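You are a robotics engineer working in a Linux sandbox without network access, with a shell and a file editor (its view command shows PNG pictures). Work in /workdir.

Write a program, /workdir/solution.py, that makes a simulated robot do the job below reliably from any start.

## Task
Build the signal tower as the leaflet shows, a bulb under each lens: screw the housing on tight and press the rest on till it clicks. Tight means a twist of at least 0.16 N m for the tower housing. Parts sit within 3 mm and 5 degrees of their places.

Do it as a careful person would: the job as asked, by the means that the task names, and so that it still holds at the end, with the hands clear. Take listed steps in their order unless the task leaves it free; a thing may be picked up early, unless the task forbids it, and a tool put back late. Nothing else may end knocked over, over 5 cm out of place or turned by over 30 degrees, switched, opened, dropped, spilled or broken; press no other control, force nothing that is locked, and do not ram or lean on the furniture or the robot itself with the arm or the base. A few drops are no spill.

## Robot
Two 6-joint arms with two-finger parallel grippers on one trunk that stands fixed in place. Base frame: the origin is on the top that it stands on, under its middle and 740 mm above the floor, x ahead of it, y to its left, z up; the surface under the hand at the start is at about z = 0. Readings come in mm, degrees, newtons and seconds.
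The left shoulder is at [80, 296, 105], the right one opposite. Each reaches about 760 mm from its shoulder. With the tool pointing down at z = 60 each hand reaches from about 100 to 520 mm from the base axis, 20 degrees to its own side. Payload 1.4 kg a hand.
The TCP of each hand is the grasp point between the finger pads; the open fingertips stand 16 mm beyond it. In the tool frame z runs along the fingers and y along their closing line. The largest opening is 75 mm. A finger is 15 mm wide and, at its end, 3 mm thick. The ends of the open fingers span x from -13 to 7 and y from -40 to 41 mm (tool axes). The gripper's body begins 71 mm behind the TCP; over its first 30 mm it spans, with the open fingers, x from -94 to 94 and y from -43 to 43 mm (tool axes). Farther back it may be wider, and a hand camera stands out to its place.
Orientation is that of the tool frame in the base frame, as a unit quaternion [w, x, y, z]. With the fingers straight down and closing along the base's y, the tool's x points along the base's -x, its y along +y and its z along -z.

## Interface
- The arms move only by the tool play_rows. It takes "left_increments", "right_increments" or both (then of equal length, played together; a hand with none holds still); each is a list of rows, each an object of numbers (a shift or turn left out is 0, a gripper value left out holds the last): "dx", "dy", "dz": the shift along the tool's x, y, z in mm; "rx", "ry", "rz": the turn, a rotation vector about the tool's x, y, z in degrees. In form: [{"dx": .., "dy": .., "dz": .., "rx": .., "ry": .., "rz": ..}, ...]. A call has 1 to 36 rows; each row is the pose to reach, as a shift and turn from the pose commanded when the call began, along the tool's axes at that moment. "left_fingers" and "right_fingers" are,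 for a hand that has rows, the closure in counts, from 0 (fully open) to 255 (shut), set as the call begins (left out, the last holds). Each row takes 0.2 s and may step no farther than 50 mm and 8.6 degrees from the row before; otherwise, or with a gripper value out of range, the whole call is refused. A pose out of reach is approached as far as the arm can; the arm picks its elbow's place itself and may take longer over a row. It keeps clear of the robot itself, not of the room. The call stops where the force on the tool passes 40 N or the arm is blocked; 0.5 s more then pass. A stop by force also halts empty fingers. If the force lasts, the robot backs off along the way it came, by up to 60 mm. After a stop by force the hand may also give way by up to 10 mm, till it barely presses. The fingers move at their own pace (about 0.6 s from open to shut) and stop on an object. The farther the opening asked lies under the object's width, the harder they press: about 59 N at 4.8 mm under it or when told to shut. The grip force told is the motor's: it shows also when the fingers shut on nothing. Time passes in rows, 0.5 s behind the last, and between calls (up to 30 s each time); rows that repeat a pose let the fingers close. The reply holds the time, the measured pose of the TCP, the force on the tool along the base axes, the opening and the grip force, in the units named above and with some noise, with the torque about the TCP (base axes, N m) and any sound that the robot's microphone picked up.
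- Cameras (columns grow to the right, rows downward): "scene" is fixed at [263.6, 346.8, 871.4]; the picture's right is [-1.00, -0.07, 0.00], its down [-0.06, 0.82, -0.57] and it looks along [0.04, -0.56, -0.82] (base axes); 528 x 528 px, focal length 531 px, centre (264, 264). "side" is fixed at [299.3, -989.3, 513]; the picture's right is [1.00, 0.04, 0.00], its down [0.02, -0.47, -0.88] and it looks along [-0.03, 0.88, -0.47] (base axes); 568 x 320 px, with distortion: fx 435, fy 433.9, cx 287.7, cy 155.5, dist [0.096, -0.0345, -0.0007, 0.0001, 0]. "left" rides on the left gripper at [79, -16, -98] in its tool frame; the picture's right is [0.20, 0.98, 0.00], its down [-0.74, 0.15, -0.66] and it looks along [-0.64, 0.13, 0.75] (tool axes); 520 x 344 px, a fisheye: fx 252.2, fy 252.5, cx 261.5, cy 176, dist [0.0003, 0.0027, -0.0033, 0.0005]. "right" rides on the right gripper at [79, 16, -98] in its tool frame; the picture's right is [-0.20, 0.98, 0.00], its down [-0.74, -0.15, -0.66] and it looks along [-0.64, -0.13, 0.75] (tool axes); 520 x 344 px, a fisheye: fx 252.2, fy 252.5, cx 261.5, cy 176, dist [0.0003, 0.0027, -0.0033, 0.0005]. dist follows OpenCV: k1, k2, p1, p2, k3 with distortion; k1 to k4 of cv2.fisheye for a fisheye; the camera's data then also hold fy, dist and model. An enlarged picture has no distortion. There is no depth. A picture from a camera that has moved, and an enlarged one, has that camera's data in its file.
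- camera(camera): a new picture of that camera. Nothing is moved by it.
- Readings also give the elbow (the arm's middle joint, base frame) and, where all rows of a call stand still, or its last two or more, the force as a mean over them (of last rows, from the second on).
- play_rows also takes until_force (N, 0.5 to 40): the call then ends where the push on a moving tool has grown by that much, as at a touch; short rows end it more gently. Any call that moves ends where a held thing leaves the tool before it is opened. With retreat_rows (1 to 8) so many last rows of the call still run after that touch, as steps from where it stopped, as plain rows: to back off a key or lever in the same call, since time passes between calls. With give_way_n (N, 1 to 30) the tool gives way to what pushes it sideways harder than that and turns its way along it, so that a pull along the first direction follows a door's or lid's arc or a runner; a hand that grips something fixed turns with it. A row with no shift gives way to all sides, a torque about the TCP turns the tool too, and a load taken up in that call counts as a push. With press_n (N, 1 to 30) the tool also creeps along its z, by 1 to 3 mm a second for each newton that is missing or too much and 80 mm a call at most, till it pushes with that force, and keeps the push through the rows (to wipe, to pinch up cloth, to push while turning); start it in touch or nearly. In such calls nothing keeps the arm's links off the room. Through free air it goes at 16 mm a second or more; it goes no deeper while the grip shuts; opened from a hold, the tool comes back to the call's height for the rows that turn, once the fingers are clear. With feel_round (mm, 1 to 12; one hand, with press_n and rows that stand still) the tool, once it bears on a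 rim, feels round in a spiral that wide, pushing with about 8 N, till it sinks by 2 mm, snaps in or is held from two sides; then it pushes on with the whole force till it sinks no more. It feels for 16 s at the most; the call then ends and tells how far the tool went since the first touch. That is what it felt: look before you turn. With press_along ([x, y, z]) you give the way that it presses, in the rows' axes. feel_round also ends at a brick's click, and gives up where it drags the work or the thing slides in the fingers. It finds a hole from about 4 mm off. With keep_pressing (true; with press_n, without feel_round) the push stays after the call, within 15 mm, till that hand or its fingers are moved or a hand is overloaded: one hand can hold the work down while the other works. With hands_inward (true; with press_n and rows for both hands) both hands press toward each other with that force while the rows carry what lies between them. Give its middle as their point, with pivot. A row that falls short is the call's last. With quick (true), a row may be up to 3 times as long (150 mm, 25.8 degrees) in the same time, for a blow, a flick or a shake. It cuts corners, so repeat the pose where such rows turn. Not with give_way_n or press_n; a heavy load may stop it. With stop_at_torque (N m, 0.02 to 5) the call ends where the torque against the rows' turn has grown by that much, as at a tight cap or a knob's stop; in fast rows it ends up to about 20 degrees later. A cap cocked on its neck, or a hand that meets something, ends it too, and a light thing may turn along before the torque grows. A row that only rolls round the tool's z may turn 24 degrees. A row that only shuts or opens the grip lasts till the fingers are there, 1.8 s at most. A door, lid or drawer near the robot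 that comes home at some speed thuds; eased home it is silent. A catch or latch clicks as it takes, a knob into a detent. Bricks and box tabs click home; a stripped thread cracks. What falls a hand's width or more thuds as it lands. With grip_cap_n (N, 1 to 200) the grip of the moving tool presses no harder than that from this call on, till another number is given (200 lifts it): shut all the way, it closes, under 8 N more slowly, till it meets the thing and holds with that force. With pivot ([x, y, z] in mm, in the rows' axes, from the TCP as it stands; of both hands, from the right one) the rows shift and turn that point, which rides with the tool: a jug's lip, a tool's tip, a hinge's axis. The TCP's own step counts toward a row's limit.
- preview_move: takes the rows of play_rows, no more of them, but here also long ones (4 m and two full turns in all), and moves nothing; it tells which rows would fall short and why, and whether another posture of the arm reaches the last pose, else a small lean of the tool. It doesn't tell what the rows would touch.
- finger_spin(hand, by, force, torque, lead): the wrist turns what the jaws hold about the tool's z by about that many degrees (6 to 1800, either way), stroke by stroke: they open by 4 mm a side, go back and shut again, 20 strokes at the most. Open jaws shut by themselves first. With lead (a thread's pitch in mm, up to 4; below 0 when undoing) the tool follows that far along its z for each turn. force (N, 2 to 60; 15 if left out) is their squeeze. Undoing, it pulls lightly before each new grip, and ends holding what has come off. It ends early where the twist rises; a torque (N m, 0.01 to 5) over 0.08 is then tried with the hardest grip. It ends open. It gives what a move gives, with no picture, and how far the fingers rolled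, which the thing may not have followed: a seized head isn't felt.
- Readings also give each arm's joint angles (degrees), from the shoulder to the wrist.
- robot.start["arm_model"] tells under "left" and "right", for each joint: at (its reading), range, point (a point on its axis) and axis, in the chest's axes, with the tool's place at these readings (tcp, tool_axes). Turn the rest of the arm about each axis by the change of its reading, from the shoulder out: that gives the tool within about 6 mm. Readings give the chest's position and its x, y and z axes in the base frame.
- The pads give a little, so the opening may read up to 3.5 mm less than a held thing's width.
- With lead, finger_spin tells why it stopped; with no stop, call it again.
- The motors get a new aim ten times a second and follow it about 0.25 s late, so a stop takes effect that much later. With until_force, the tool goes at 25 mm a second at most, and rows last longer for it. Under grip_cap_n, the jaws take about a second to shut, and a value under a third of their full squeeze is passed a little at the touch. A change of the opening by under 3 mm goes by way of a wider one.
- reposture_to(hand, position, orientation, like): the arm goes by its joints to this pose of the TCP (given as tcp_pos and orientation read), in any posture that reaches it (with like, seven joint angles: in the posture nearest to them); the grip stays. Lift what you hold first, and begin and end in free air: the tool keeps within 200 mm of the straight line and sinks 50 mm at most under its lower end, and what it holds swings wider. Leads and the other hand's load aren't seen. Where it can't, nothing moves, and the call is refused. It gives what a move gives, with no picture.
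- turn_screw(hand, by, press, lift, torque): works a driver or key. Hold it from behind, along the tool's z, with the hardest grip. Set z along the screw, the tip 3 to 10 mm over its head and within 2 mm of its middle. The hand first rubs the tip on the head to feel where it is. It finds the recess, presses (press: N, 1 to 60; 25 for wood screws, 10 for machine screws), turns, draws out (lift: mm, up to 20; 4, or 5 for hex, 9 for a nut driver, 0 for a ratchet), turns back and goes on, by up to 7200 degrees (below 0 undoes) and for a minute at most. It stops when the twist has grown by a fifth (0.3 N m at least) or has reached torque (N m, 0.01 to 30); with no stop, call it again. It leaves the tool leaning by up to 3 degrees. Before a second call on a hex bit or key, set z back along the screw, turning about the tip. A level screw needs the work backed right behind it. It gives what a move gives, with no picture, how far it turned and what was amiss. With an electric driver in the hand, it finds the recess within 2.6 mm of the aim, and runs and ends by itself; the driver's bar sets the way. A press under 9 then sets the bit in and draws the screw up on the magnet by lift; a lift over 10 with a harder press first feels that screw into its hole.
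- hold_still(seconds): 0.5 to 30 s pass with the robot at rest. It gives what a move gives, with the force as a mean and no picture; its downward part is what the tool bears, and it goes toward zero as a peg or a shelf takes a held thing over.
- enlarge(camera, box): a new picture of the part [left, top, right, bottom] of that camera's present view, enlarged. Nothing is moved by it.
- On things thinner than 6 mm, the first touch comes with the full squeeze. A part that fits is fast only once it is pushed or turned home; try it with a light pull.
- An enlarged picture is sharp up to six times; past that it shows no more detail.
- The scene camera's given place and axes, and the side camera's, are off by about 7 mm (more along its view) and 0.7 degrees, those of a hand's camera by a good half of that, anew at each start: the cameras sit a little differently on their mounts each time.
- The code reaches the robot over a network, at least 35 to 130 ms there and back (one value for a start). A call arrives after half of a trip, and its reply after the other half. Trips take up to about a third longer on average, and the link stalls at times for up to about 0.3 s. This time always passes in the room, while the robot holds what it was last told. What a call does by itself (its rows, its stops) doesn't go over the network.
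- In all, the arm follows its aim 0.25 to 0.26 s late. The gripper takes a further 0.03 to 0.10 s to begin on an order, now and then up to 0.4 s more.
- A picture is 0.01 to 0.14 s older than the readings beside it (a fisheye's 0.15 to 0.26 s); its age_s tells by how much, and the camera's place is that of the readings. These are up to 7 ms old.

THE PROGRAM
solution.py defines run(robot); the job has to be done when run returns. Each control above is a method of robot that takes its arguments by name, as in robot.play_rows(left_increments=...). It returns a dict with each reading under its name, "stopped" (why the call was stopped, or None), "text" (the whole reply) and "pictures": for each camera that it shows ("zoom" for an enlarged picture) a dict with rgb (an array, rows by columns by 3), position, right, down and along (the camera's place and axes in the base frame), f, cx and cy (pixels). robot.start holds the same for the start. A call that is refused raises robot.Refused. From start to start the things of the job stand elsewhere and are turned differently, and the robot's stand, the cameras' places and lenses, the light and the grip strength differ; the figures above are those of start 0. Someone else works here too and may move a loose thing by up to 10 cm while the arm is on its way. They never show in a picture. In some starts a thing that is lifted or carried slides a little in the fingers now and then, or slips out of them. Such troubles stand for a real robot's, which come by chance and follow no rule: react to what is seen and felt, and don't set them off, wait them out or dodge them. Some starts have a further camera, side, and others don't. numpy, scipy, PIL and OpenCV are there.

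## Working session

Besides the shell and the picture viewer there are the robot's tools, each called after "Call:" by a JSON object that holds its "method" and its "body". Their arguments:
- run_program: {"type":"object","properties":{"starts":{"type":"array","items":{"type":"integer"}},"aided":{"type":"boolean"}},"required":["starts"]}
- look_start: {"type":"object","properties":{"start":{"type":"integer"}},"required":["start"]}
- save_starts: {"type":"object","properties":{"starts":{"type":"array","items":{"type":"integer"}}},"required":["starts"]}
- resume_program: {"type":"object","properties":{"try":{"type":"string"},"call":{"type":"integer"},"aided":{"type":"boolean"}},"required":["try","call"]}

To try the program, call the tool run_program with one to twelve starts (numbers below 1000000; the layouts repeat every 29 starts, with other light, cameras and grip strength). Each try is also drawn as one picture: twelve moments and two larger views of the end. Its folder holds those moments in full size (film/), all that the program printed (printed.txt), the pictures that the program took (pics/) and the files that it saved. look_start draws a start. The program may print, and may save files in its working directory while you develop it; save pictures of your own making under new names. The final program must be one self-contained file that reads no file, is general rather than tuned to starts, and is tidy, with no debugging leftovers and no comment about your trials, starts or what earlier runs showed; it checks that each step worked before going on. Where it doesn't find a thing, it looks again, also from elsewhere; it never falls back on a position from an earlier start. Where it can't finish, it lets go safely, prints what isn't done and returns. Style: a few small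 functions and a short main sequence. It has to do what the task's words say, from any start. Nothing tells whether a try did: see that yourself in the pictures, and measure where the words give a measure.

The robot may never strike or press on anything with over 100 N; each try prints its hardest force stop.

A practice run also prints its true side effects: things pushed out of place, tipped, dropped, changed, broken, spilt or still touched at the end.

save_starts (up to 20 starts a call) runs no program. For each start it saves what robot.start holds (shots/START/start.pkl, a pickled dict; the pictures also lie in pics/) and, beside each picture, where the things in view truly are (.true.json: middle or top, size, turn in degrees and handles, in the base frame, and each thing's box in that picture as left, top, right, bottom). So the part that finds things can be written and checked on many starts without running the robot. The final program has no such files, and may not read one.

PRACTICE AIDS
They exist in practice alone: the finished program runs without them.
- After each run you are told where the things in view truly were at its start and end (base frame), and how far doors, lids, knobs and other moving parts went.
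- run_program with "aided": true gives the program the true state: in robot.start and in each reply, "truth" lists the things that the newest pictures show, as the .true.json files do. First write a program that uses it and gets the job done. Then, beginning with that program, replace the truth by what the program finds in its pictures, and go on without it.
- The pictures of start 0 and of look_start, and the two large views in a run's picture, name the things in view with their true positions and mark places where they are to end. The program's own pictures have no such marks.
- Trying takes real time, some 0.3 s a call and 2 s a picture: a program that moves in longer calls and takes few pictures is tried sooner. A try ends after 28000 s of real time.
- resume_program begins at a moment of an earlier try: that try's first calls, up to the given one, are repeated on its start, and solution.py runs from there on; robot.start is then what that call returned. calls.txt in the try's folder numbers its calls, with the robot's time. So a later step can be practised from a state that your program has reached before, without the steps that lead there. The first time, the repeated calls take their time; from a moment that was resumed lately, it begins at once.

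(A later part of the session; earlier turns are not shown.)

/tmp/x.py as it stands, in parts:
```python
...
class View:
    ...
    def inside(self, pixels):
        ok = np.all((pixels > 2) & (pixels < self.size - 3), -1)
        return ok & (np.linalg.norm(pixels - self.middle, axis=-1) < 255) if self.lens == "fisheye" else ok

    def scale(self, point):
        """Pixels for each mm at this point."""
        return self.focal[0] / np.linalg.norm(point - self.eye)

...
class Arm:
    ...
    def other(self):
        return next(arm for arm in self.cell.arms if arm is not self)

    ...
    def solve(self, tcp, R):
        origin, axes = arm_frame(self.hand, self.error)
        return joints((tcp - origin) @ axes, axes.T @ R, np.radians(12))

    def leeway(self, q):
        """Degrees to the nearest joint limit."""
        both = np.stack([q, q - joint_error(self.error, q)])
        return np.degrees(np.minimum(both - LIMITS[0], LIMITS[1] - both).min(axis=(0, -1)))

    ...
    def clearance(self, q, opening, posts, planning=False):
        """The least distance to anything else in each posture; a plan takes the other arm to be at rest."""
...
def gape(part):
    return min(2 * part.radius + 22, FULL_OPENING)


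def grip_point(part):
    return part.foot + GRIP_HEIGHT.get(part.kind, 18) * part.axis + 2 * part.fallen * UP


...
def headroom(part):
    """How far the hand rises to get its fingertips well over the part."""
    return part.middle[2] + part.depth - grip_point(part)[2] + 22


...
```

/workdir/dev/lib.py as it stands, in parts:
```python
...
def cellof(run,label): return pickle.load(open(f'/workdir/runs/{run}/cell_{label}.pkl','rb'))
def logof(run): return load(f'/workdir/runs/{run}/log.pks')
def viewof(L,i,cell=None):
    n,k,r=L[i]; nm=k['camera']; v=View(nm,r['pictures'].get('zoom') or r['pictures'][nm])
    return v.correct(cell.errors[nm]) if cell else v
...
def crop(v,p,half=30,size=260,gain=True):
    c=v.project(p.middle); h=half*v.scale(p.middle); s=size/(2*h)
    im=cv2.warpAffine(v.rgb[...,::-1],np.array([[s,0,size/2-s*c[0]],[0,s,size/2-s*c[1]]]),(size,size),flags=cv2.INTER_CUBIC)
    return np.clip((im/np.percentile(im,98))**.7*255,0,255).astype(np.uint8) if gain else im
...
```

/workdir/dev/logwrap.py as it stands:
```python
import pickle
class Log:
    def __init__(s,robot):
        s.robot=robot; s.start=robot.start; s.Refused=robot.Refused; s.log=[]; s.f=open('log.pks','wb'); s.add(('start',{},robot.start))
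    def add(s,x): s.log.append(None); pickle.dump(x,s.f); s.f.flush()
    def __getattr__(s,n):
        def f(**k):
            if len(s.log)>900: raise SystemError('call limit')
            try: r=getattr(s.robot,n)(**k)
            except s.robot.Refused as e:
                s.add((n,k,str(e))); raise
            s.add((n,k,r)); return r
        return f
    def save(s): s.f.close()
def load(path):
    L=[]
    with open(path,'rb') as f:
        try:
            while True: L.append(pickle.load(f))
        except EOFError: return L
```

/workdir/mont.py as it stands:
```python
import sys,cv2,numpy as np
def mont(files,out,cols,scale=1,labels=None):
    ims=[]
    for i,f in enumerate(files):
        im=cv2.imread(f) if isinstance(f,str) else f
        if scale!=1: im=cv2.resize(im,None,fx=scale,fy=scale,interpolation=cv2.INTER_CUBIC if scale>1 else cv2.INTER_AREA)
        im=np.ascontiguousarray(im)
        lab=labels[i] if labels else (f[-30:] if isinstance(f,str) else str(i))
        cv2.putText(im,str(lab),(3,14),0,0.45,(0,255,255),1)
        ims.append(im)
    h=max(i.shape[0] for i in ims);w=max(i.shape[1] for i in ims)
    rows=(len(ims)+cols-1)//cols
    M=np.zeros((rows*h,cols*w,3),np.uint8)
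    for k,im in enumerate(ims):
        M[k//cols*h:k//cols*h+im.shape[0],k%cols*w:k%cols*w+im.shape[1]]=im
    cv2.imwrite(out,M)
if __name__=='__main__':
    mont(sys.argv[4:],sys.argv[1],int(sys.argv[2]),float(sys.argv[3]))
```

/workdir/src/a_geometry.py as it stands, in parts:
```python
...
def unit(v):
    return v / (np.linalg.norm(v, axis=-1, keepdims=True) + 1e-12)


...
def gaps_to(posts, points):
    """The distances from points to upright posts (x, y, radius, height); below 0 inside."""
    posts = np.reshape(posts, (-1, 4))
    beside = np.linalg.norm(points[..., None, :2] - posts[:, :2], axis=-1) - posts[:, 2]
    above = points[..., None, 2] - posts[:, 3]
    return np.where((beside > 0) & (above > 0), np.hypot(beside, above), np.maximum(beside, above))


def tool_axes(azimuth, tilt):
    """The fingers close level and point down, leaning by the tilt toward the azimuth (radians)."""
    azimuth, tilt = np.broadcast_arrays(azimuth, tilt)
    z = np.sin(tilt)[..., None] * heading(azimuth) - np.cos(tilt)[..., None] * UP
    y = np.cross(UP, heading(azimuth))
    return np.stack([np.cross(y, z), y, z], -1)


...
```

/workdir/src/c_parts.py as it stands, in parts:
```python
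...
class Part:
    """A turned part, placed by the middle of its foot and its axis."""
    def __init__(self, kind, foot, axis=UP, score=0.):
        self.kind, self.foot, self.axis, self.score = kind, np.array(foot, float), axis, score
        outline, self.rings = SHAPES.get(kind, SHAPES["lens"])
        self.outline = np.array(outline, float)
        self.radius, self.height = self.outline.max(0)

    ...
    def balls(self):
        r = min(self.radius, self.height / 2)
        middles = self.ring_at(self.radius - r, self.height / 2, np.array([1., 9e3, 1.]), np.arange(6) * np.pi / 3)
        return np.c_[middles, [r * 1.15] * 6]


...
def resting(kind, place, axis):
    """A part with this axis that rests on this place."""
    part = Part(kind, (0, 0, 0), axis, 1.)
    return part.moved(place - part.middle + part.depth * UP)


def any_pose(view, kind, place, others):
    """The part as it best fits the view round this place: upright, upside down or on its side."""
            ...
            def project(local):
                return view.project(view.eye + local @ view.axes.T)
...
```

Call:
{"method": "run_program", "body": {"starts": [123,139,140,141,142,143,144,145,146,147,148,149]}}

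```text
start 123: the program ran to its end; ended at 620 s after 272 calls; force stops 0; side effects: none; picture: runs/048_start123/film.png
truly, at the start (base frame, mm): tower housing middle [253.0, 299.0, 21.0], turned -79.0 degrees; led bulb middle [607.0, 431.0, 13.0], turned 175.0 degrees; lens middle [101.0, -54.0, 21.0], turned 162.0 degrees; led bulb middle [231.0, 108.0, 13.0], turned 88.0 degrees; lens middle [491.0, 272.0, 21.0], turned -122.0 degrees; led bulb middle [565.0, 326.0, 13.0], turned -162.0 degrees; lens middle [159.0, 177.0, 21.0], turned 67.0 degrees; led bulb middle [304.0, 139.0, 13.0], turned -64.0 degrees; lens middle [443.0, 527.0, 21.0], turned -97.0 degrees; buzzer middle [402.0, 132.0, 16.0], turned 11.0 degrees; tower cap middle [343.0, 487.0, 10.0], turned 63.0 degrees; leaflet middle [553.0, 26.0, 133.0], turned -129.0 degrees
truly, at the end (base frame, mm): tower housing middle [354.0, 212.0, 29.0], turned -123.0 degrees; led bulb middle [354.0, 212.0, 158.0], turned 156.0 degrees; lens middle [354.0, 212.0, 63.0], turned -107.0 degrees; led bulb middle [354.0, 212.0, 90.0], turned 118.0 degrees; lens middle [354.0, 212.0, 97.0], turned -123.0 degrees; led bulb middle [354.0, 212.0, 124.0], turned -173.0 degrees; lens middle [354.0, 212.0, 131.0], turned 37.0 degrees; led bulb middle [354.0, 212.0, 56.0], turned -54.0 degrees; lens middle [354.0, 212.0, 166.0], turned -147.0 degrees; buzzer middle [354.0, 212.0, 195.0], turned 1.0 degrees; tower cap middle [354.0, 212.0, 213.0], turned 13.0 degrees; leaflet middle [553.0, 26.0, 133.0], turned -129.0 degrees
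trouble: the blue is not where it was
The tower is built. [1536s cpu 170]

start 139: the program ran to its end; ended at 707 s after 301 calls; force stops 0; side effects: none; picture: runs/048_start139/film.png
truly, at the start (base frame, mm): tower housing middle [306.0, 73.0, 21.0], turned 30.0 degrees; led bulb middle [361.0, 292.0, 13.0], turned -139.0 degrees; lens middle [421.0, 166.0, 21.0], turned 0.0 degrees; led bulb middle [564.0, 301.0, 13.0], turned -156.0 degrees; lens middle [501.0, 239.0, 21.0], turned 64.0 degrees; led bulb middle [712.0, 419.0, 13.0], turned 80.0 degrees; lens middle [123.0, 72.0, 21.0], turned 127.0 degrees; led bulb middle [656.0, 372.0, 13.0], turned -171.0 degrees; lens middle [490.0, 558.0, 21.0], turned -64.0 degrees; buzzer middle [202.0, 212.0, 16.0], turned 178.0 degrees; tower cap middle [344.0, 408.0, 10.0], turned -51.0 degrees; leaflet middle [573.0, 31.0, 133.0], turned -146.0 degrees
truly, at the end (base frame, mm): tower housing middle [354.0, 212.0, 29.0], turned 43.0 degrees; led bulb middle [354.0, 212.0, 56.0], turned 172.0 degrees; lens middle [354.0, 212.0, 63.0], turned 0.0 degrees; led bulb middle [354.0, 212.0, 90.0], turned -176.0 degrees; lens middle [354.0, 212.0, 97.0], turned 84.0 degrees; led bulb middle [354.0, 212.0, 158.0], turned 71.0 degrees; lens middle [354.0, 212.0, 131.0], turned -153.0 degrees; led bulb middle [354.0, 212.0, 124.0], turned 169.0 degrees; lens middle [354.0, 212.0, 166.0], turned -114.0 degrees; buzzer middle [354.0, 212.0, 195.0], turned -126.0 degrees; tower cap middle [354.0, 212.0, 213.0], turned -91.0 degrees; leaflet middle [573.0, 31.0, 133.0], turned -146.0 degrees
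trouble: the left arm was stopped: stopped in row 7 (left hand): the held thing left the tool; the commanded pose is now the measured one
The tower is built. [1545s cpu 176]

start 140: the program ran to its end; ended at 583 s after 253 calls; force stops 0; side effects: none; picture: runs/048_start140/film.png
truly, at the start (base frame, mm): tower housing middle [267.0, 34.0, 21.0], turned -102.0 degrees; led bulb middle [596.0, 403.0, 13.0], turned -9.0 degrees; lens middle [345.0, 130.0, 21.0], turned 35.0 degrees; led bulb middle [480.0, 533.0, 13.0], turned 50.0 degrees; lens middle [296.0, 468.0, 21.0], turned -65.0 degrees; led bulb middle [520.0, 344.0, 13.0], turned 56.0 degrees; lens middle [134.0, 5.0, 21.0], turned 10.0 degrees; led bulb middle [472.0, 318.0, 13.0], turned 60.0 degrees; lens middle [423.0, 471.0, 21.0], turned -30.0 degrees; buzzer middle [359.0, 315.0, 16.0], turned 53.0 degrees; tower cap middle [541.0, 274.0, 10.0], turned 154.0 degrees; leaflet middle [528.0, 15.0, 133.0], turned -128.0 degrees
truly, at the end (base frame, mm): tower housing middle [354.0, 212.0, 29.0], turned -101.0 degrees; led bulb middle [354.0, 212.0, 124.0], turned -39.0 degrees; lens middle [354.0, 212.0, 63.0], turned 86.0 degrees; led bulb middle [354.0, 212.0, 158.0], turned -1.0 degrees; lens middle [354.0, 212.0, 97.0], turned -124.0 degrees; led bulb middle [354.0, 212.0, 90.0], turned 46.0 degrees; lens middle [354.0, 212.0, 131.0], turned 70.0 degrees; led bulb middle [354.0, 212.0, 56.0], turned 60.0 degrees; lens middle [354.0, 212.0, 166.0], turned -50.0 degrees; buzzer middle [354.0, 212.0, 195.0], turned 33.0 degrees; tower cap middle [354.0, 212.0, 213.0], turned 133.0 degrees; leaflet middle [528.0, 15.0, 133.0], turned -128.0 degrees
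The tower is built. [1427s cpu 146]

start 141: the program ran to its end; ended at 734 s after 291 calls; force stops 0; side effects: none; picture: runs/048_start141/film.png
truly, at the start (base frame, mm): tower housing middle [235.0, 309.0, 21.0], turned -117.0 degrees; led bulb middle [405.0, 145.0, 13.0], turned -132.0 degrees; lens middle [151.0, -94.0, 21.0], turned 1.0 degrees; led bulb middle [627.0, 518.0, 13.0], turned 55.0 degrees; lens middle [581.0, 388.0, 21.0], turned 128.0 degrees; led bulb middle [381.0, 110.0, 13.0], turned -177.0 degrees; lens middle [117.0, 180.0, 21.0], turned 134.0 degrees; led bulb middle [279.0, 188.0, 13.0], turned -81.0 degrees; lens middle [324.0, 497.0, 21.0], turned -125.0 degrees; buzzer middle [473.0, 271.0, 16.0], turned 58.0 degrees; tower cap middle [682.0, 325.0, 10.0], turned -53.0 degrees; leaflet middle [520.0, 1.0, 133.0], turned -129.0 degrees
truly, at the end (base frame, mm): tower housing middle [354.0, 212.0, 29.0], turned -172.0 degrees; led bulb middle [354.0, 212.0, 90.0], turned -153.0 degrees; lens middle [354.0, 212.0, 63.0], turned 61.0 degrees; led bulb middle [354.0, 212.0, 158.0], turned 25.0 degrees; lens middle [354.0, 212.0, 97.0], turned 118.0 degrees; led bulb middle [354.0, 212.0, 124.0], turned -166.0 degrees; lens middle [354.0, 212.0, 131.0], turned 94.0 degrees; led bulb middle [354.0, 212.0, 56.0], turned -91.0 degrees; lens middle [354.0, 212.0, 166.0], turned 176.0 degrees; buzzer middle [354.0, 212.0, 195.0], turned 58.0 degrees; tower cap middle [354.0, 212.0, 213.0], turned -74.0 degrees; leaflet middle [520.0, 1.0, 133.0], turned -129.0 degrees
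trouble: the right hand does not get to its place
The tower is built. [1601s cpu 187]

start 142: the program ran to its end; ended at 670 s after 289 calls; force stops 0; side effects: none; picture: runs/048_start142/film.png
truly, at the start (base frame, mm): tower housing middle [267.0, 340.0, 21.0], turned 130.0 degrees; led bulb middle [435.0, 246.0, 13.0], turned 89.0 degrees; lens middle [257.0, -30.0, 21.0], turned 94.0 degrees; led bulb middle [618.0, 500.0, 13.0], turned 5.0 degrees; lens middle [246.0, 251.0, 21.0], turned -13.0 degrees; led bulb middle [272.0, 79.0, 13.0], turned 159.0 degrees; lens middle [220.0, 159.0, 21.0], turned -58.0 degrees; led bulb middle [545.0, 525.0, 13.0], turned 176.0 degrees; lens middle [458.0, 509.0, 21.0], turned -52.0 degrees; buzzer middle [184.0, 69.0, 16.0], turned 124.0 degrees; tower cap middle [650.0, 437.0, 10.0], turned 15.0 degrees; leaflet middle [597.0, 90.0, 133.0], turned -123.0 degrees
truly, at the end (base frame, mm): tower housing middle [354.0, 212.0, 29.0], turned 61.0 degrees; led bulb middle [354.0, 212.0, 56.0], turned 79.0 degrees; lens middle [354.0, 212.0, 63.0], turned 130.0 degrees; led bulb middle [354.0, 212.0, 158.0], turned -15.0 degrees; lens middle [354.0, 212.0, 97.0], turned -34.0 degrees; led bulb middle [354.0, 212.0, 90.0], turned -161.0 degrees; lens middle [354.0, 212.0, 131.0], turned -68.0 degrees; led bulb middle [354.0, 212.0, 124.0], turned 136.0 degrees; lens middle [354.0, 212.0, 166.0], turned -90.0 degrees; buzzer middle [354.0, 212.0, 195.0], turned 174.0 degrees; tower cap middle [354.0, 212.0, 213.0], turned -5.0 degrees
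trouble: the left arm was stopped: stopped in row 14 (left hand): the held thing left the tool; the commanded pose is now the measured one
The tower is built. [1586s cpu 174]

start 143: the program ran to its end; ended at 643 s after 271 calls; force stops 0; side effects: none; picture: runs/048_start143/film.png
truly, at the start (base frame, mm): tower housing middle [224.0, 114.0, 21.0], turned -31.0 degrees; led bulb middle [257.0, 286.0, 13.0], turned 44.0 degrees; lens middle [44.0, 119.0, 21.0], turned 159.0 degrees; led bulb middle [555.0, 401.0, 13.0], turned -115.0 degrees; lens middle [568.0, 291.0, 21.0], turned 141.0 degrees; led bulb middle [326.0, 523.0, 13.0], turned 7.0 degrees; lens middle [149.0, 16.0, 21.0], turned -31.0 degrees; led bulb middle [284.0, 138.0, 13.0], turned 143.0 degrees; lens middle [673.0, 394.0, 21.0], turned -52.0 degrees; buzzer middle [459.0, 261.0, 16.0], turned 95.0 degrees; tower cap middle [378.0, 434.0, 10.0], turned 42.0 degrees; leaflet middle [617.0, 66.0, 133.0], turned -129.0 degrees
truly, at the end (base frame, mm): tower housing middle [354.0, 212.0, 29.0], turned 33.0 degrees; led bulb middle [354.0, 212.0, 90.0], turned 3.0 degrees; lens middle [354.0, 212.0, 63.0], turned 180.0 degrees; led bulb middle [354.0, 212.0, 124.0], turned -106.0 degrees; lens middle [354.0, 212.0, 97.0], turned 131.0 degrees; lens middle [354.0, 212.0, 131.0], turned 39.0 degrees; led bulb middle [354.0, 212.0, 56.0], turned 164.0 degrees; lens middle [354.0, 212.0, 166.0], turned -62.0 degrees; buzzer middle [354.0, 212.0, 195.0], turned 95.0 degrees; tower cap middle [354.0, 212.0, 213.0], turned 2.0 degrees
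trouble: the housing is not where it was
The tower is built. [1488s cpu 157]

start 144: the program ran to its end; ended at 1459 s after 429 calls; force stops 0; side effects: none; picture: runs/048_start144/film.png
truly, at the start (base frame, mm): tower housing middle [241.0, -327.0, 21.0], turned -31.0 degrees; led bulb middle [329.0, 113.0, 13.0], turned -49.0 degrees; lens middle [209.0, -188.0, 21.0], turned -12.0 degrees; led bulb middle [297.0, 173.0, 13.0], turned 7.0 degrees; lens middle [105.0, 35.0, 21.0], turned -108.0 degrees; led bulb middle [143.0, -55.0, 13.0], turned 3.0 degrees; lens middle [93.0, -129.0, 21.0], turned 134.0 degrees; led bulb middle [337.0, 173.0, 13.0], turned -131.0 degrees; lens middle [288.0, -166.0, 21.0], turned -82.0 degrees; buzzer middle [270.0, 27.0, 16.0], turned 163.0 degrees; tower cap middle [430.0, 238.0, 10.0], turned -178.0 degrees; leaflet middle [523.0, -77.0, 133.0], turned -86.0 degrees
truly, at the end (base frame, mm): tower housing middle [250.0, -50.0, 29.0], turned 84.0 degrees; lens middle [250.0, -50.0, 63.0], turned 50.0 degrees; led bulb middle [250.0, -50.0, 124.0], turned -43.0 degrees; lens middle [250.0, -50.0, 97.0], turned -118.0 degrees; lens middle [250.0, -50.0, 131.0], turned 174.0 degrees; lens middle [250.0, -50.0, 166.0], turned -75.0 degrees; buzzer middle [130.0, 253.0, 25.0], turned -17.0 degrees; tower cap middle [430.0, 238.0, 10.0], turned -178.0 degrees
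trouble: the right arm was stopped: stopped in row 8 (right hand): the held thing left the tool; the commanded pose is now the measured one
trouble: the left arm was stopped: stopped in row 15 (left hand): the held thing left the tool; the commanded pose is now the measured one
trouble: a buzzer was not found
trouble: a buzzer was not found
Not done: buzzer, cap (it failed again and again). [2703s cpu 755]

start 145: the program ran to its end; ended at 621 s after 270 calls; force stops 0; side effects: none; picture: runs/048_start145/film.png
truly, at the start (base frame, mm): tower housing middle [372.0, -224.0, 21.0], turned -113.0 degrees; led bulb middle [289.0, -17.0, 13.0], turned 162.0 degrees; lens middle [580.0, -338.0, 21.0], turned 113.0 degrees; led bulb middle [110.0, 148.0, 13.0], turned -36.0 degrees; lens middle [363.0, -87.0, 21.0], turned 98.0 degrees; led bulb middle [112.0, -156.0, 13.0], turned -59.0 degrees; lens middle [301.0, -388.0, 21.0], turned 0.0 degrees; led bulb middle [280.0, -313.0, 13.0], turned -112.0 degrees; lens middle [146.0, -224.0, 21.0], turned -60.0 degrees; buzzer middle [425.0, -321.0, 16.0], turned 162.0 degrees; tower cap middle [234.0, -244.0, 10.0], turned -143.0 degrees; leaflet middle [558.0, -2.0, 133.0], turned -41.0 degrees
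truly, at the end (base frame, mm): tower housing middle [283.0, -141.0, 29.0], turned -88.0 degrees; led bulb middle [283.0, -141.0, 56.0], turned 142.0 degrees; lens middle [283.0, -141.0, 63.0], turned 132.0 degrees; led bulb middle [283.0, -141.0, 158.0], turned -105.0 degrees; lens middle [283.0, -141.0, 97.0], turned 128.0 degrees; led bulb middle [283.0, -141.0, 90.0], turned -19.0 degrees; lens middle [283.0, -141.0, 131.0], turned 50.0 degrees; led bulb middle [283.0, -141.0, 124.0], turned -53.0 degrees; lens middle [283.0, -141.0, 166.0], turned -10.0 degrees; buzzer middle [283.0, -141.0, 195.0], turned -168.0 degrees; tower cap middle [283.0, -141.0, 213.0], turned -93.0 degrees; leaflet middle [558.0, -2.0, 133.0], turned -41.0 degrees
The tower is built. [1511s cpu 165]

start 146: the program ran to its end; ended at 629 s after 260 calls; force stops 0; side effects: none; picture: runs/048_start146/film.png
truly, at the start (base frame, mm): tower housing middle [107.0, -19.0, 21.0], turned -80.0 degrees; led bulb middle [241.0, 186.0, 13.0], turned 27.0 degrees; lens middle [205.0, -53.0, 21.0], turned -157.0 degrees; led bulb middle [438.0, 258.0, 13.0], turned 120.0 degrees; lens middle [322.0, 384.0, 21.0], turned 173.0 degrees; led bulb middle [242.0, 277.0, 13.0], turned 125.0 degrees; lens middle [317.0, 111.0, 21.0], turned -17.0 degrees; led bulb middle [382.0, 297.0, 13.0], turned 77.0 degrees; lens middle [525.0, 592.0, 21.0], turned 68.0 degrees; buzzer middle [152.0, 102.0, 16.0], turned -171.0 degrees; tower cap middle [539.0, 300.0, 10.0], turned 70.0 degrees; leaflet middle [588.0, 69.0, 133.0], turned -125.0 degrees
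truly, at the end (base frame, mm): tower housing middle [354.0, 212.0, 29.0], turned -34.0 degrees; led bulb middle [354.0, 212.0, 124.0], turned 28.0 degrees; lens middle [354.0, 212.0, 63.0], turned -107.0 degrees; led bulb middle [354.0, 212.0, 90.0], turned 92.0 degrees; lens middle [354.0, 212.0, 97.0], turned 153.0 degrees; led bulb middle [354.0, 212.0, 158.0], turned 86.0 degrees; lens middle [354.0, 212.0, 131.0], turned 52.0 degrees; led bulb middle [354.0, 212.0, 56.0], turned 37.0 degrees; lens middle [354.0, 212.0, 166.0], turned 38.0 degrees; buzzer middle [354.0, 212.0, 195.0], turned -151.0 degrees; tower cap middle [354.0, 212.0, 213.0], turned 29.0 degrees
trouble: the bulb is not where it was
The tower is built. [1494s cpu 171]

start 147: the program ran to its end; ended at 646 s after 258 calls; force stops 0; side effects: none; picture: runs/048_start147/film.png
truly, at the start (base frame, mm): tower housing middle [389.0, -217.0, 21.0], turned 51.0 degrees; led bulb middle [294.0, 9.0, 13.0], turned 64.0 degrees; lens middle [301.0, -148.0, 21.0], turned -161.0 degrees; led bulb middle [407.0, 133.0, 13.0], turned -80.0 degrees; lens middle [174.0, 452.0, 21.0], turned 77.0 degrees; led bulb middle [350.0, 374.0, 13.0], turned 67.0 degrees; lens middle [179.0, -169.0, 21.0], turned 53.0 degrees; led bulb middle [79.0, 150.0, 13.0], turned -73.0 degrees; lens middle [196.0, 132.0, 21.0], turned 90.0 degrees; buzzer middle [351.0, 224.0, 16.0], turned 129.0 degrees; tower cap middle [260.0, 445.0, 10.0], turned 12.0 degrees; leaflet middle [588.0, 49.0, 133.0], turned -94.0 degrees
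truly, at the end (base frame, mm): tower housing middle [300.0, 100.0, 29.0], turned 91.0 degrees; led bulb middle [300.0, 100.0, 56.0], turned 75.0 degrees; lens middle [300.0, 100.0, 63.0], turned -141.0 degrees; led bulb middle [300.0, 100.0, 90.0], turned -90.0 degrees; lens middle [300.0, 100.0, 97.0], turned -51.0 degrees; led bulb middle [300.0, 100.0, 158.0], turned 17.0 degrees; lens middle [300.0, 100.0, 131.0], turned 83.0 degrees; led bulb middle [300.0, 100.0, 124.0], turned -124.0 degrees; lens middle [300.0, 100.0, 166.0], turned 82.0 degrees; buzzer middle [300.0, 100.0, 195.0], turned 99.0 degrees; tower cap middle [300.0, 100.0, 213.0], turned -78.0 degrees
The tower is built. [1511s cpu 165]

start 148: the program ran to its end; ended at 602 s after 251 calls; force stops 0; side effects: none; picture: runs/048_start148/film.png
truly, at the start (base frame, mm): tower housing middle [216.0, -110.0, 21.0], turned -135.0 degrees; led bulb middle [474.0, 225.0, 13.0], turned 151.0 degrees; lens middle [406.0, 139.0, 21.0], turned 32.0 degrees; led bulb middle [289.0, 263.0, 13.0], turned -171.0 degrees; lens middle [262.0, 338.0, 21.0], turned 11.0 degrees; led bulb middle [592.0, 231.0, 13.0], turned 53.0 degrees; lens middle [246.0, 183.0, 21.0], turned 139.0 degrees; led bulb middle [338.0, 317.0, 13.0], turned -150.0 degrees; lens middle [611.0, 466.0, 21.0], turned -111.0 degrees; buzzer middle [93.0, 42.0, 16.0], turned 90.0 degrees; tower cap middle [518.0, 271.0, 10.0], turned -58.0 degrees; leaflet middle [576.0, 10.0, 133.0], turned -132.0 degrees
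truly, at the end (base frame, mm): tower housing middle [354.0, 212.0, 29.0], turned -79.0 degrees; led bulb middle [354.0, 212.0, 124.0], turned 101.0 degrees; lens middle [354.0, 212.0, 63.0], turned 52.0 degrees; led bulb middle [354.0, 212.0, 56.0], turned -170.0 degrees; lens middle [354.0, 212.0, 97.0], turned -39.0 degrees; led bulb middle [354.0, 212.0, 158.0], turned 64.0 degrees; lens middle [354.0, 212.0, 131.0], turned 130.0 degrees; led bulb middle [354.0, 212.0, 90.0], turned -160.0 degrees; lens middle [354.0, 212.0, 166.0], turned -160.0 degrees; buzzer middle [354.0, 212.0, 195.0], turned -141.0 degrees; tower cap middle [354.0, 212.0, 213.0], turned -59.0 degrees; leaflet middle [576.0, 10.0, 133.0], turned -132.0 degrees
The tower is built. [1460s cpu 155]

start 149: the program ran to its end; ended at 643 s after 273 calls; force stops 0; side effects: none; picture: runs/048_start149/film.png
truly, at the start (base frame, mm): tower housing middle [409.0, -519.0, 21.0], turned 149.0 degrees; led bulb middle [196.0, -363.0, 13.0], turned 0.0 degrees; lens middle [592.0, -330.0, 21.0], turned 104.0 degrees; led bulb middle [447.0, -275.0, 13.0], turned -141.0 degrees; lens middle [395.0, -83.0, 21.0], turned 49.0 degrees; led bulb middle [169.0, -275.0, 13.0], turned -18.0 degrees; lens middle [384.0, -381.0, 21.0], turned 69.0 degrees; led bulb middle [246.0, -315.0, 13.0], turned -8.0 degrees; lens middle [267.0, -16.0, 21.0], turned -144.0 degrees; buzzer middle [299.0, -267.0, 16.0], turned -30.0 degrees; tower cap middle [10.0, -123.0, 10.0], turned 69.0 degrees; leaflet middle [577.0, -12.0, 133.0], turned -50.0 degrees
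truly, at the end (base frame, mm): tower housing middle [354.0, -212.0, 29.0], turned -156.0 degrees; led bulb middle [354.0, -212.0, 124.0], turned 100.0 degrees; lens middle [354.0, -212.0, 63.0], turned 144.0 degrees; led bulb middle [354.0, -212.0, 56.0], turned -121.0 degrees; lens middle [354.0, -212.0, 97.0], turned 40.0 degrees; led bulb middle [354.0, -212.0, 158.0], turned 41.0 degrees; lens middle [354.0, -212.0, 131.0], turned 100.0 degrees; led bulb middle [354.0, -212.0, 90.0], turned 53.0 degrees; lens middle [354.0, -212.0, 166.0], turned -173.0 degrees; buzzer middle [354.0, -212.0, 195.0], turned -50.0 degrees; tower cap middle [354.0, -212.0, 213.0], turned -91.0 degrees
The tower is built. [1567s cpu 167]
```

```bash
cd /workdir/runs/048_start144; grep -n "== buzzer" out.txt; sed -n '/== buzzer/,$p' out.txt | cut -c1-170 | head -90
```

```text
146:== buzzer t 1424 call 214
152:== buzzer t 1468 call 228
221:== buzzer t 2090 call 328
== buzzer t 1424 call 214
take buzzer [271.93  28.15   0.  ] left 35.0 -5.8
  sight buzzer [-2.51 -2.6  -0.6 ] 0.8 buzzer
  sight buzzer [ 0.12 -0.25  0.1 ] 0.8 buzzer
  held [ 8.22  0.41 22.98] [-0.57  0.01 -0.82] 0.73 48.8
trouble: the left arm was stopped: stopped in row 15 (left hand): the held thing left the tool; the commanded pose is now the measured one
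== buzzer t 1468 call 228
  search left [(array([252., -20.,  19.]), np.float32(0.67))]
  examine buzzer [252.34 -19.99   0.  ] []
  search left []
  search left [(array([259., -18.,  20.]), np.float32(0.62))]
  search left [(array([130., 255.,  25.]), np.float32(0.77)), (array([258., -16.,  25.]), np.float32(0.59))]
  search scene [(array([237., -35.,  15.]), np.float32(0.55))]
  search scene [(array([237., -36.,  14.]), np.float32(0.54))]
  search scene []
  search scene []
  search scene []
  search scene []
  search scene []
  search scene []
  search scene []
  search scene []
  search scene []
  search scene []
  search scene []
  search scene []
  search scene []
  search scene []
  search scene []
  search scene []
  search side []
  search left [(array([  70., -210.,   15.]), np.float32(0.52))]
  examine buzzer [  69.99 -210.42    0.  ] []
  search left [(array([252., -12.,  23.]), np.float32(0.58))]
  search left []
  search left [(array([252., -12.,  16.]), np.float32(0.61))]
  search left []
  search left []
  search left [(array([262., -22.,  19.]), np.float32(0.66))]
  search left [(array([259., -17.,  23.]), np.float32(0.56))]
  search left [(array([130., 255.,  24.]), np.float32(0.76))]
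  search left []
  search left []
  search left [(array([436., 399.,  25.]), np.float32(0.63))]
  examine buzzer [436.19 398.73   0.  ] []
  search left [(array([131., 255.,  26.]), np.float32(0.66))]
  search left [(array([131., 255.,  27.]), np.float32(0.63))]
  search left []
  search right [(array([227., -61.,  24.]), np.float32(0.62))]
  examine buzzer [227.07 -60.51   0.  ] []
  search right [(array([230., -60.,  26.]), np.float32(0.63)), (array([ 405., -272.,   25.]), np.float32(0.6))]
  examine buzzer [ 404.79 -272.3     0.  ] []
  search right [(array([229., -56.,  24.]), np.float32(0.63))]
  search right []
  search right []
  search right [(array([262., -78.,  26.]), np.float32(0.61))]
  examine buzzer [261.72 -78.07   0.  ] []
  search right [(array([262., -79.,  27.]), np.float32(0.65))]
  search left []
  search left []
  search left []
  search left []
  search left []
  search left []
  search right [(array([137., 253.,  28.]), np.float32(0.75))]
  search right []
  search right [(array([134., 259.,  25.]), np.float32(0.72)), (array([581., 277.,  27.]), np.float32(0.57))]
  examine buzzer [580.8  277.37   0.  ] []
  search right []
  search right []
  search right []
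  search right []
  search right []
  search right []
trouble: a buzzer was not found
== buzzer t 2090 call 328
  search left [(array([251., -17.,  24.]), np.float32(0.62))]
  examine buzzer [250.63 -16.67   0.  ] []
  search left [(array([252., -17.,  23.]), np.float32(0.63))]
  search left [(array([262., -14.,  22.]), np.float32(0.63)), (array([400., 129.,  22.]), np.float32(0.62))]
  examine buzzer [399.95 128.72   0.  ] []
  search left [(array([130., 255.,  24.]), np.float32(0.78)), (array([248., -29.,  15.]), np.float32(0.55))]
  search scene [(array([237., -35.,  14.]), np.float32(0.59))]
  search scene []
  search scene []
  search scene []
  search scene []
  search scene []
  search scene []
  search scene []
```

View /workdir/runs/048_start144/film.png

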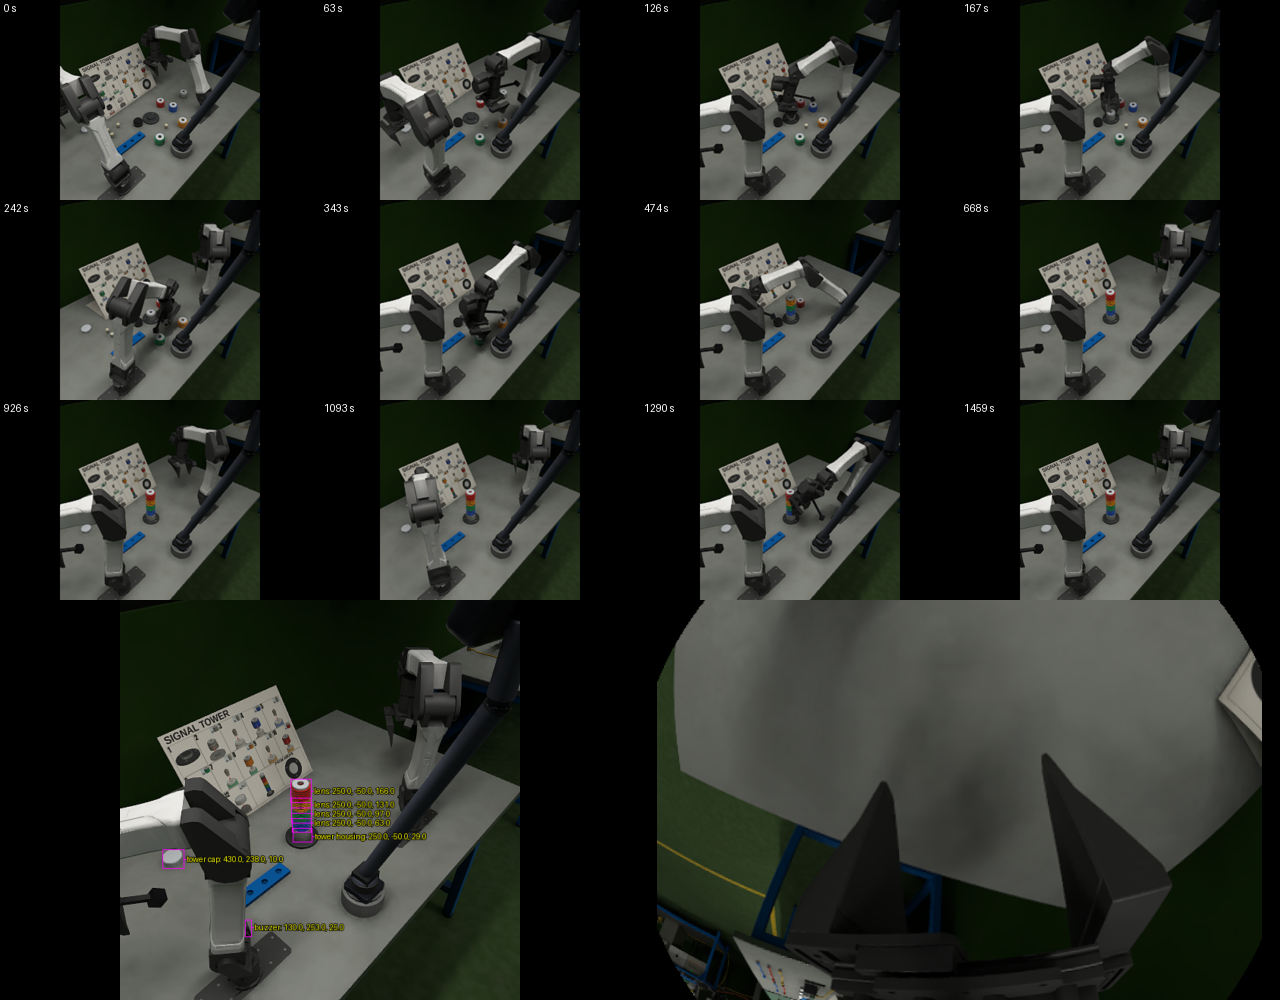

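```bash
cd /workdir/dev; python3 - <<'E'
from lib import *
L=logof('048_start144'); cell=cellof('048_start144','09')
for i in range(214,230):
    n,k,r=L[i]; print(i,n,len(k.get('left_increments',[])),np.round(r.get('left_tcp_pos',0)),r.get('left_opening'),r.get('stopped'),[l for l in r['text'].split('\n') if l.startswith('heard')])
p=Part('buzzer',(130,253,10)); ims=[]
for i in range(228,328):
    n,k,r=L[i]
    if n in('camera','enlarge'):
        v=viewof(L,i,cell); px=v.project(p.middle)
        if v.inside(px) and v.name!='side': ims.append((v.scale(p.middle),i,v))
ims.sort(key=lambda t:-t[0]); print([(round(s,1),i,v.name) for s,i,v in ims])
cv2.imwrite('/workdir/v/a.png',np.hstack([crop(v,p,110,400) for s,i,v in ims[:3]]))
E
```

```text
214 play_rows 0 [179. 445. 154.] 71.5 None []
215 play_rows 0 [179. 445. 154.] 71.5 None []
216 play_rows 30 [276.  42.  60.] 71.5 None []
217 enlarge 0 0 None None []
218 play_rows 3 [275.  38.  60.] 71.5 None []
219 play_rows 8 [276.  37.  28.] 71.5 None []
220 play_rows 3 [274.  39.  25.] 71.5 None []
221 enlarge 0 0 None None []
222 play_rows 5 [275.  38.  19.] 71.5 None []
223 play_rows 3 [275.  38.  19.] 48.8 None []
224 play_rows 7 [276.  39.  57.] 48.8 None []
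225 enlarge 0 0 None None []
226 play_rows 26 [242.  68. 319.] 0.0 stopped in row 15 (left hand): the held thing left the tool; the commanded pose is now the measured one ['heard: thud']
227 hold_still 0 [242.  68. 319.] 0.0 None []
228 play_rows 3 [242.  68. 319.] 22.0 None []
229 play_rows 12 [171. 151. 154.] 74.8 None []
[(np.float64(1.9), 256, 'scene'), (np.float64(1.8), 249, 'scene'), (np.float64(1.7), 246, 'scene'), (np.float64(1.6), 252, 'scene'), (np.float64(1.6), 241, 'scene'), (np.float64(1.6), 242, 'scene'), (np.float64(1.5), 250, 'scene'), (np.float64(1.5), 255, 'scene'), (np.float64(0.9), 298, 'right'), (np.float64(0.8), 270, 'left'), (np.float64(0.8), 237, 'left'), (np.float64(0.8), 264, 'left'), (np.float64(0.8), 271, 'left'), (np.float64(0.8), 265, 'left'), (np.float64(0.8), 280, 'left'), (np.float64(0.8), 279, 'left'), (np.float64(0.7), 312, 'right'), (np.float64(0.6), 314, 'right')]
```

View /workdir/v/a.png

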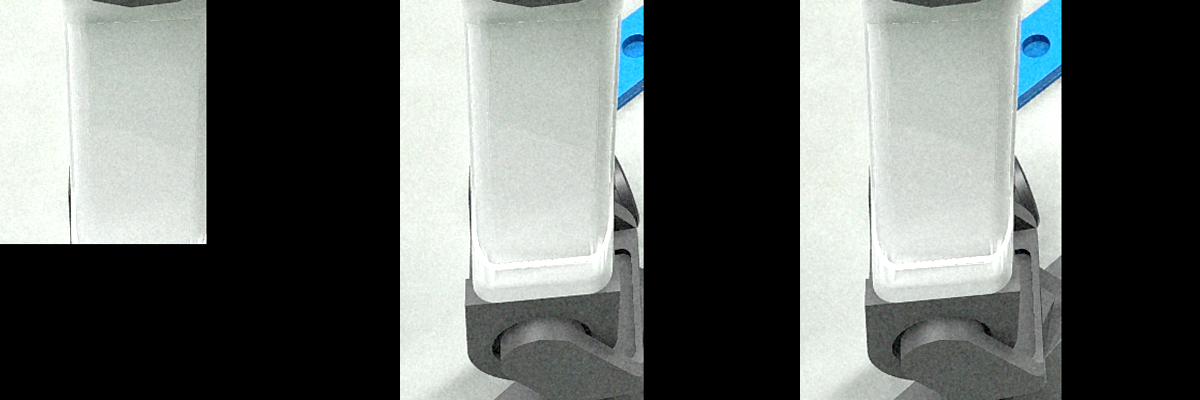

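```bash
cd /workdir/dev; python3 - <<'E'
from lib import *
L=logof('048_start144'); cell=cellof('048_start144','09')
p=Part('buzzer',(130,253,10))
V=[viewof(L,i,cell) for i in (298,270,237)]
cv2.imwrite('/workdir/v/a.png',np.hstack([crop(v,p,110,400) for v in V]))
for v in V:
    q=any_pose(v,'buzzer',np.array([130,254,0.]),[]); print(q.middle,q.axis,q.score)
E
```

```text
[123.61 248.97  11.51] [ 0.02 -0.07 -1.  ] 0.5453838
[130.81 255.45  25.05] [-0.29 -0.96 -0.03] 0.79139584
[129.94 254.71  24.45] [-0.3  -0.95 -0.  ] 0.7713582
```

View /workdir/v/a.png

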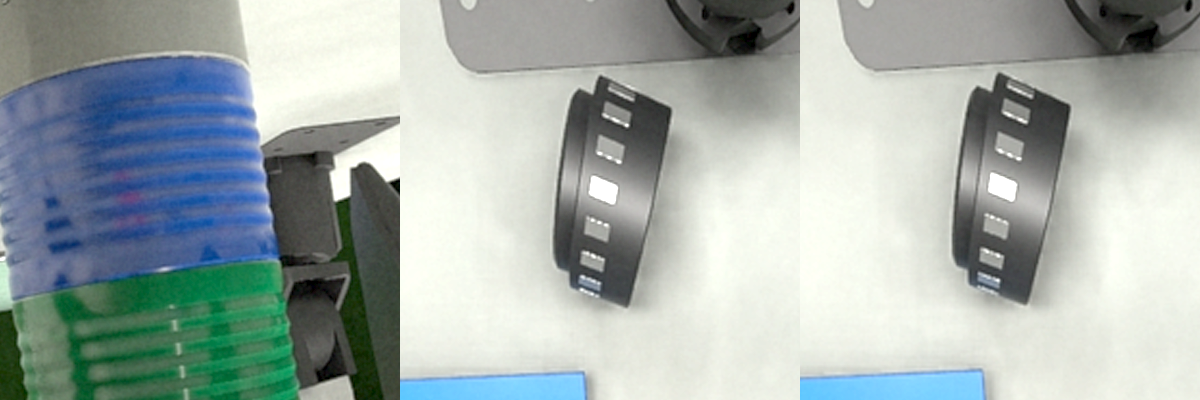

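```bash
cd /workdir/dev; python3 - <<'E'
from lib import *
cell=cellof('048_start144','09')
for p in cell.loose+cell.tower: p.__init__(p.kind,p.foot,p.axis,p.score)
cell.loose=[p for p in cell.loose if p.kind!='buzzer']
part=resting('buzzer',np.array([130,254,0.]),unit(np.array([-.3,-.95,0])))
posts=cell.posts()
for arm in cell.arms:
  for tilt in TILTS:
    along=np.arctan2(part.axis[1],part.axis[0])+np.array([0,np.pi])
    R=tool_axes(along,tilt)
    q=arm.solve(grip_point(part)-R@TIP+np.linspace(0,headroom(part),3)[:,None,None]*UP,R)
    lw=arm.leeway(q).min(0)
    if (lw>0).any():
        k=lw.argmax(); m,r=arm.balls(q[:,k],gape(part)); o,s=arm.other.balls(arm.other.rest,75)
        print(arm.hand,round(np.degrees(tilt)),lw.round(),arm.clearance(q[:,k],gape(part),posts,True).round(),'feet',(gaps_to(FEET,m[:,:-13])-r[:-13,None]).min((1,2)).round(),'other',(np.linalg.norm(m[:,:,None]-o,axis=-1)-s-r[:,None]).min((1,2)).round(),'posts',(gaps_to([*posts,*STAND],m)-r[:,None]).min((1,2)).round())
E
cd /workdir; grep -l "left the tool" runs/0{30,32,39,47,48}_*/out.txt | wc -l; ls -d runs/0{30,39,47,48}_* | wc -l; grep -h "  examine.*array" runs/0{30,39,47,48}_*/out.txt | cut -c1-150
```

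```text
left -30 [3. 2.] [-23. -16. -16.] feet [-32. -18. -15.] other [322. 317. 311.] posts [15. 37. 59.]
left -20 [4. 2.] [-22. -19. -19.] feet [-28. -17. -15.] other [342. 341. 339.] posts [15. 36. 59.]
left -10 [5. 2.] [-23. -23. -23.] feet [-25. -16. -16.] other [370. 369. 363.] posts [14. 36. 59.]
left 0 [5. 2.] [-31. -31. -31.] feet [-25. -25. -25.] other [405. 399. 394.] posts [14. 36. 58.]
left 8 [4. 0.] [-37. -37. -32.] feet [-32. -32. -32.] other [437. 431. 426.] posts [14. 36. 58.]
left 15 [ 2. -2.] [-41. -41. -33.] feet [-39. -39. -35.] other [448. 446. 445.] posts [14. 36. 58.]
right 28 [-56.  10.] [-43. -42. -35.] feet [-40. -39. -29.] other [  3.  -9. -11.] posts [14. 36. 56.]
right 35 [-57.  32.] [-37. -37. -32.] feet [-36. -31. -26.] other [ -0. -11. -10.] posts [14. 36. 58.]
right 42 [-58.  47.] [-31. -31. -28.] feet [-33. -23. -21.] other [ 1. -8. -6.] posts [14. 35. 58.]
right 50 [-59.  58.] [-31. -25. -25.] feet [-32. -19. -16.] other [ 6. -1.  1.] posts [14. 35. 58.]
8
48
  examine bulb [216.95 197.62   0.  ] [(array([216.63, 196.79,  14.88]), array([0., 0., 1.]), np.float32(0.67113703))]
  examine housing [ 290.62 -303.88    0.  ] [(array([ 291.47, -303.75,   21.01]), array([0., 0., 1.]), np.float32(0.78370833))]
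  examine bulb [460.05  87.2    0.  ] [(array([461.02,  87.61,  10.49]), array([0., 0., 1.]), np.float32(0.59933156))]
  examine orange [ 91.62 110.12   0.  ] [(array([ 92.54, 111.14,  21.38]), array([0., 0., 1.]), np.float32(0.8807523))]
  examine housing [235.62 180.5    0.  ] [(array([234.27, 181.6 ,  28.21]), array([0., 0., 1.]), np.float32(0.81043786))]
  examine bulb [221.57  28.25   0.  ] [(array([221.07,  27.78,  15.08]), array([0., 0., 1.]), np.float32(0.6310439))]
  examine housing [ 473. -235.    0.] [(array([ 478.74, -231.97,   20.19]), array([0., 0., 1.]), np.float32(0.7908139))]
  examine red [424.32  60.32   0.  ] [(array([421.93,  64.01,  25.59]), array([ 0.77, -0.64, -0.01]), np.float32(0.79292756))]
  examine red [518.25 314.     0.  ] [(array([519.95, 314.28,  20.09]), array([0., 0., 1.]), np.float32(0.8810605))]
  examine housing [86.38 56.    0.  ] [(array([85.11, 56.52, 22.36]), array([0., 0., 1.]), np.float32(0.77488565))]
  examine housing [ 148.57 -120.      0.  ] [(array([ 145.43, -120.36,   23.07]), array([-0.,  0., -1.]), np.float32(0.70328027))]
  examine housing [  79.36 -139.48    0.  ] [(array([  77.66, -141.  ,   23.42]), array([-0.01,  0.03, -1.  ]), np.float32(0.7225775))]
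  examine bulb [362.68 289.75   0.  ] [(array([363.36, 289.74,  14.23]), array([0., 0., 1.]), np.float32(0.69017774))]
  examine red [ 62.56 156.39   0.  ] [(array([ 61.02, 158.16,  24.63]), array([ 0.56, -0.83, -0.  ]), np.float32(0.7990304))]
  examine buzzer [ 411.25 -353.38    0.  ] [(array([ 410.8 , -353.11,   15.36]), array([0., 0., 1.]), np.float32(0.8102354))]
  examine cap [428.88 146.5    0.  ] [(array([431.19, 143.81,   8.53]), array([0., 0., 1.]), np.float32(0.8589038))]
  examine cap [432.5  122.12   0.  ] [(array([433.34, 121.21,   8.54]), array([0., 0., 1.]), np.float32(0.8752561))]
  examine buzzer [313.76  35.33   0.  ] [(array([317.42,  29.31,  14.75]), array([ 0., -0., -1.]), np.float32(0.79731137))]
  examine blue [  66.38 -106.62    0.  ] [(array([  63.74, -106.34,   23.76]), array([0., 0., 1.]), np.float32(0.8862063))]
  examine buzzer [204.88 211.5    0.  ] [(array([210.18, 212.36,  19.47]), array([0., 0., 1.]), np.float32(0.8002226))]
  examine red [546.5  336.25   0.  ] [(array([549.08, 336.62,  20.01]), array([0., 0., 1.]), np.float32(0.8805679))]
  examine housing [237.62 205.5    0.  ] [(array([240.32, 205.16,  17.17]), array([-0.02, -0.01, -1.  ]), np.float32(0.60987353))]
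  examine housing [238. 206.   0.] [(array([238.68, 205.48,  21.33]), array([0., 0., 1.]), np.float32(0.7159846))]
  examine red [ 289.75 -164.75    0.  ] [(array([ 290.77, -163.43,   20.19]), array([0., 0., 1.]), np.float32(0.8681658))]
  examine buzzer [ 437.56 -277.63    0.  ] [(array([ 446.99, -306.94,   31.66]), array([-0.02, -1.  ,  0.05]), np.float32(0.5521083))]
  examine bulb [426.62 205.57   0.  ] [(array([429.25, 201.7 ,  12.62]), array([0., 0., 1.]), np.float32(0.6131135))]grep: runs/032_*/out.txt: No such file or directory
```

```bash
cd /workdir/dev; cat > t80.py <<'E'
from lib import *
out=[]
for run in sorted(glob.glob('/workdir/runs/048_*'))[:12]:
    L=logof(run.split('/')[-1]); last=None; line=[]
    for i,(n,k,r) in enumerate(L):
        if n=='play_rows' and last is not None:
            for h in ('left','right'):
                rows=k.get(h+'_increments')
                if rows and len(rows)>10 and last[h+'_gripper_force']>20 and 'press_n' not in k:
                    R=Rotation.from_quat(np.roll(last[h+'_orientation'],-1)).as_matrix()
                    P=np.array([[w['dx'],w['dy'],w['dz']] for w in rows])@R.T+last[h+'_tcp_pos']
                    if P[0,2]<90: line.append((round(P[:,2].max()),round(P[-1,2]),len(rows)))
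        if 'left_tcp_pos' in r: last=r
    print(run[-3:],' '.join(f'{a}/{b}({c})' for a,b,c in line)); del L
E
python3 t80.py
```

```text
123 111/63(15) 147/109(20) 149/128(13) 173/143(12) 191/160(14) 286/179(19) 224/191(17) 389/212(25) 284/219(19) 388/238(26)
139 123/91(15) 175/124(15) 175/145(12) 57/57(14) 201/162(21) 213/180(20) 56/56(13) 84/51(15) 227/193(18) 248/215(19) 259/224(22) 403/244(25)
140 144/67(15) 125/96(11) 154/115(14) 162/131(13) 179/150(15) 200/167(16) 217/185(17) 234/202(18) 404/219(25) 405/229(24) 410/249(22)
141 110/62(16) 149/111(17) 161/128(13) 178/144(15) 189/161(12) 144/55(16) 214/180(16) 55/55(13) 225/192(18) 400/213(26) 399/223(22) 48/48(13) 117/40(12) 399/241(25)
142 113/69(18) 146/116(14) 169/135(15) 186/152(13) 205/172(18) 220/187(15) 68/68(13) 239/205(19) 412/227(25) 404/222(23) 412/232(26) 59/59(14) 411/251(26)
143 157/68(18) 153/116(19) 155/133(16) 182/150(13) 197/167(15) 217/185(18) 232/201(17) 78/78(14) 79/79(14) 253/219(19) 408/229(22) 296/250(19)
144 154/69(23) 154/120(16) 167/137(12) 291/152(17) 190/158(15) 382/177(22) 238/205(15) 258/222(17) 260/223(17) 383/220(26)
145 149/109(17) 175/141(13) 177/144(13) 192/160(18) 209/177(18) 220/190(17) 149/58(21) 393/213(29) 283/221(19) 395/240(30)
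146 143/63(19) 123/92(13) 150/111(15) 158/127(11) 174/145(13) 192/162(13) 285/180(18) 292/196(20) 75/75(15) 402/215(28) 403/223(26) 405/242(22)
147 163/64(18) 146/112(13) 151/128(11) 181/146(29) 193/160(15) 209/177(16) 227/195(17) 385/213(21) 389/224(24) 396/240(29)
148 135/55(18) 141/90(11) 153/122(12) 175/141(16) 229/152(17) 281/182(19) 278/182(20) 57/57(14) 68/35(12) 374/201(24) 277/211(28) 374/230(22)
149 146/66(18) 146/95(11) 149/111(15) 152/129(17) 222/148(14) 197/164(21) 215/184(14) 234/56(23) 290/198(22) 396/216(25) 261/226(20) 177/177(20)
```

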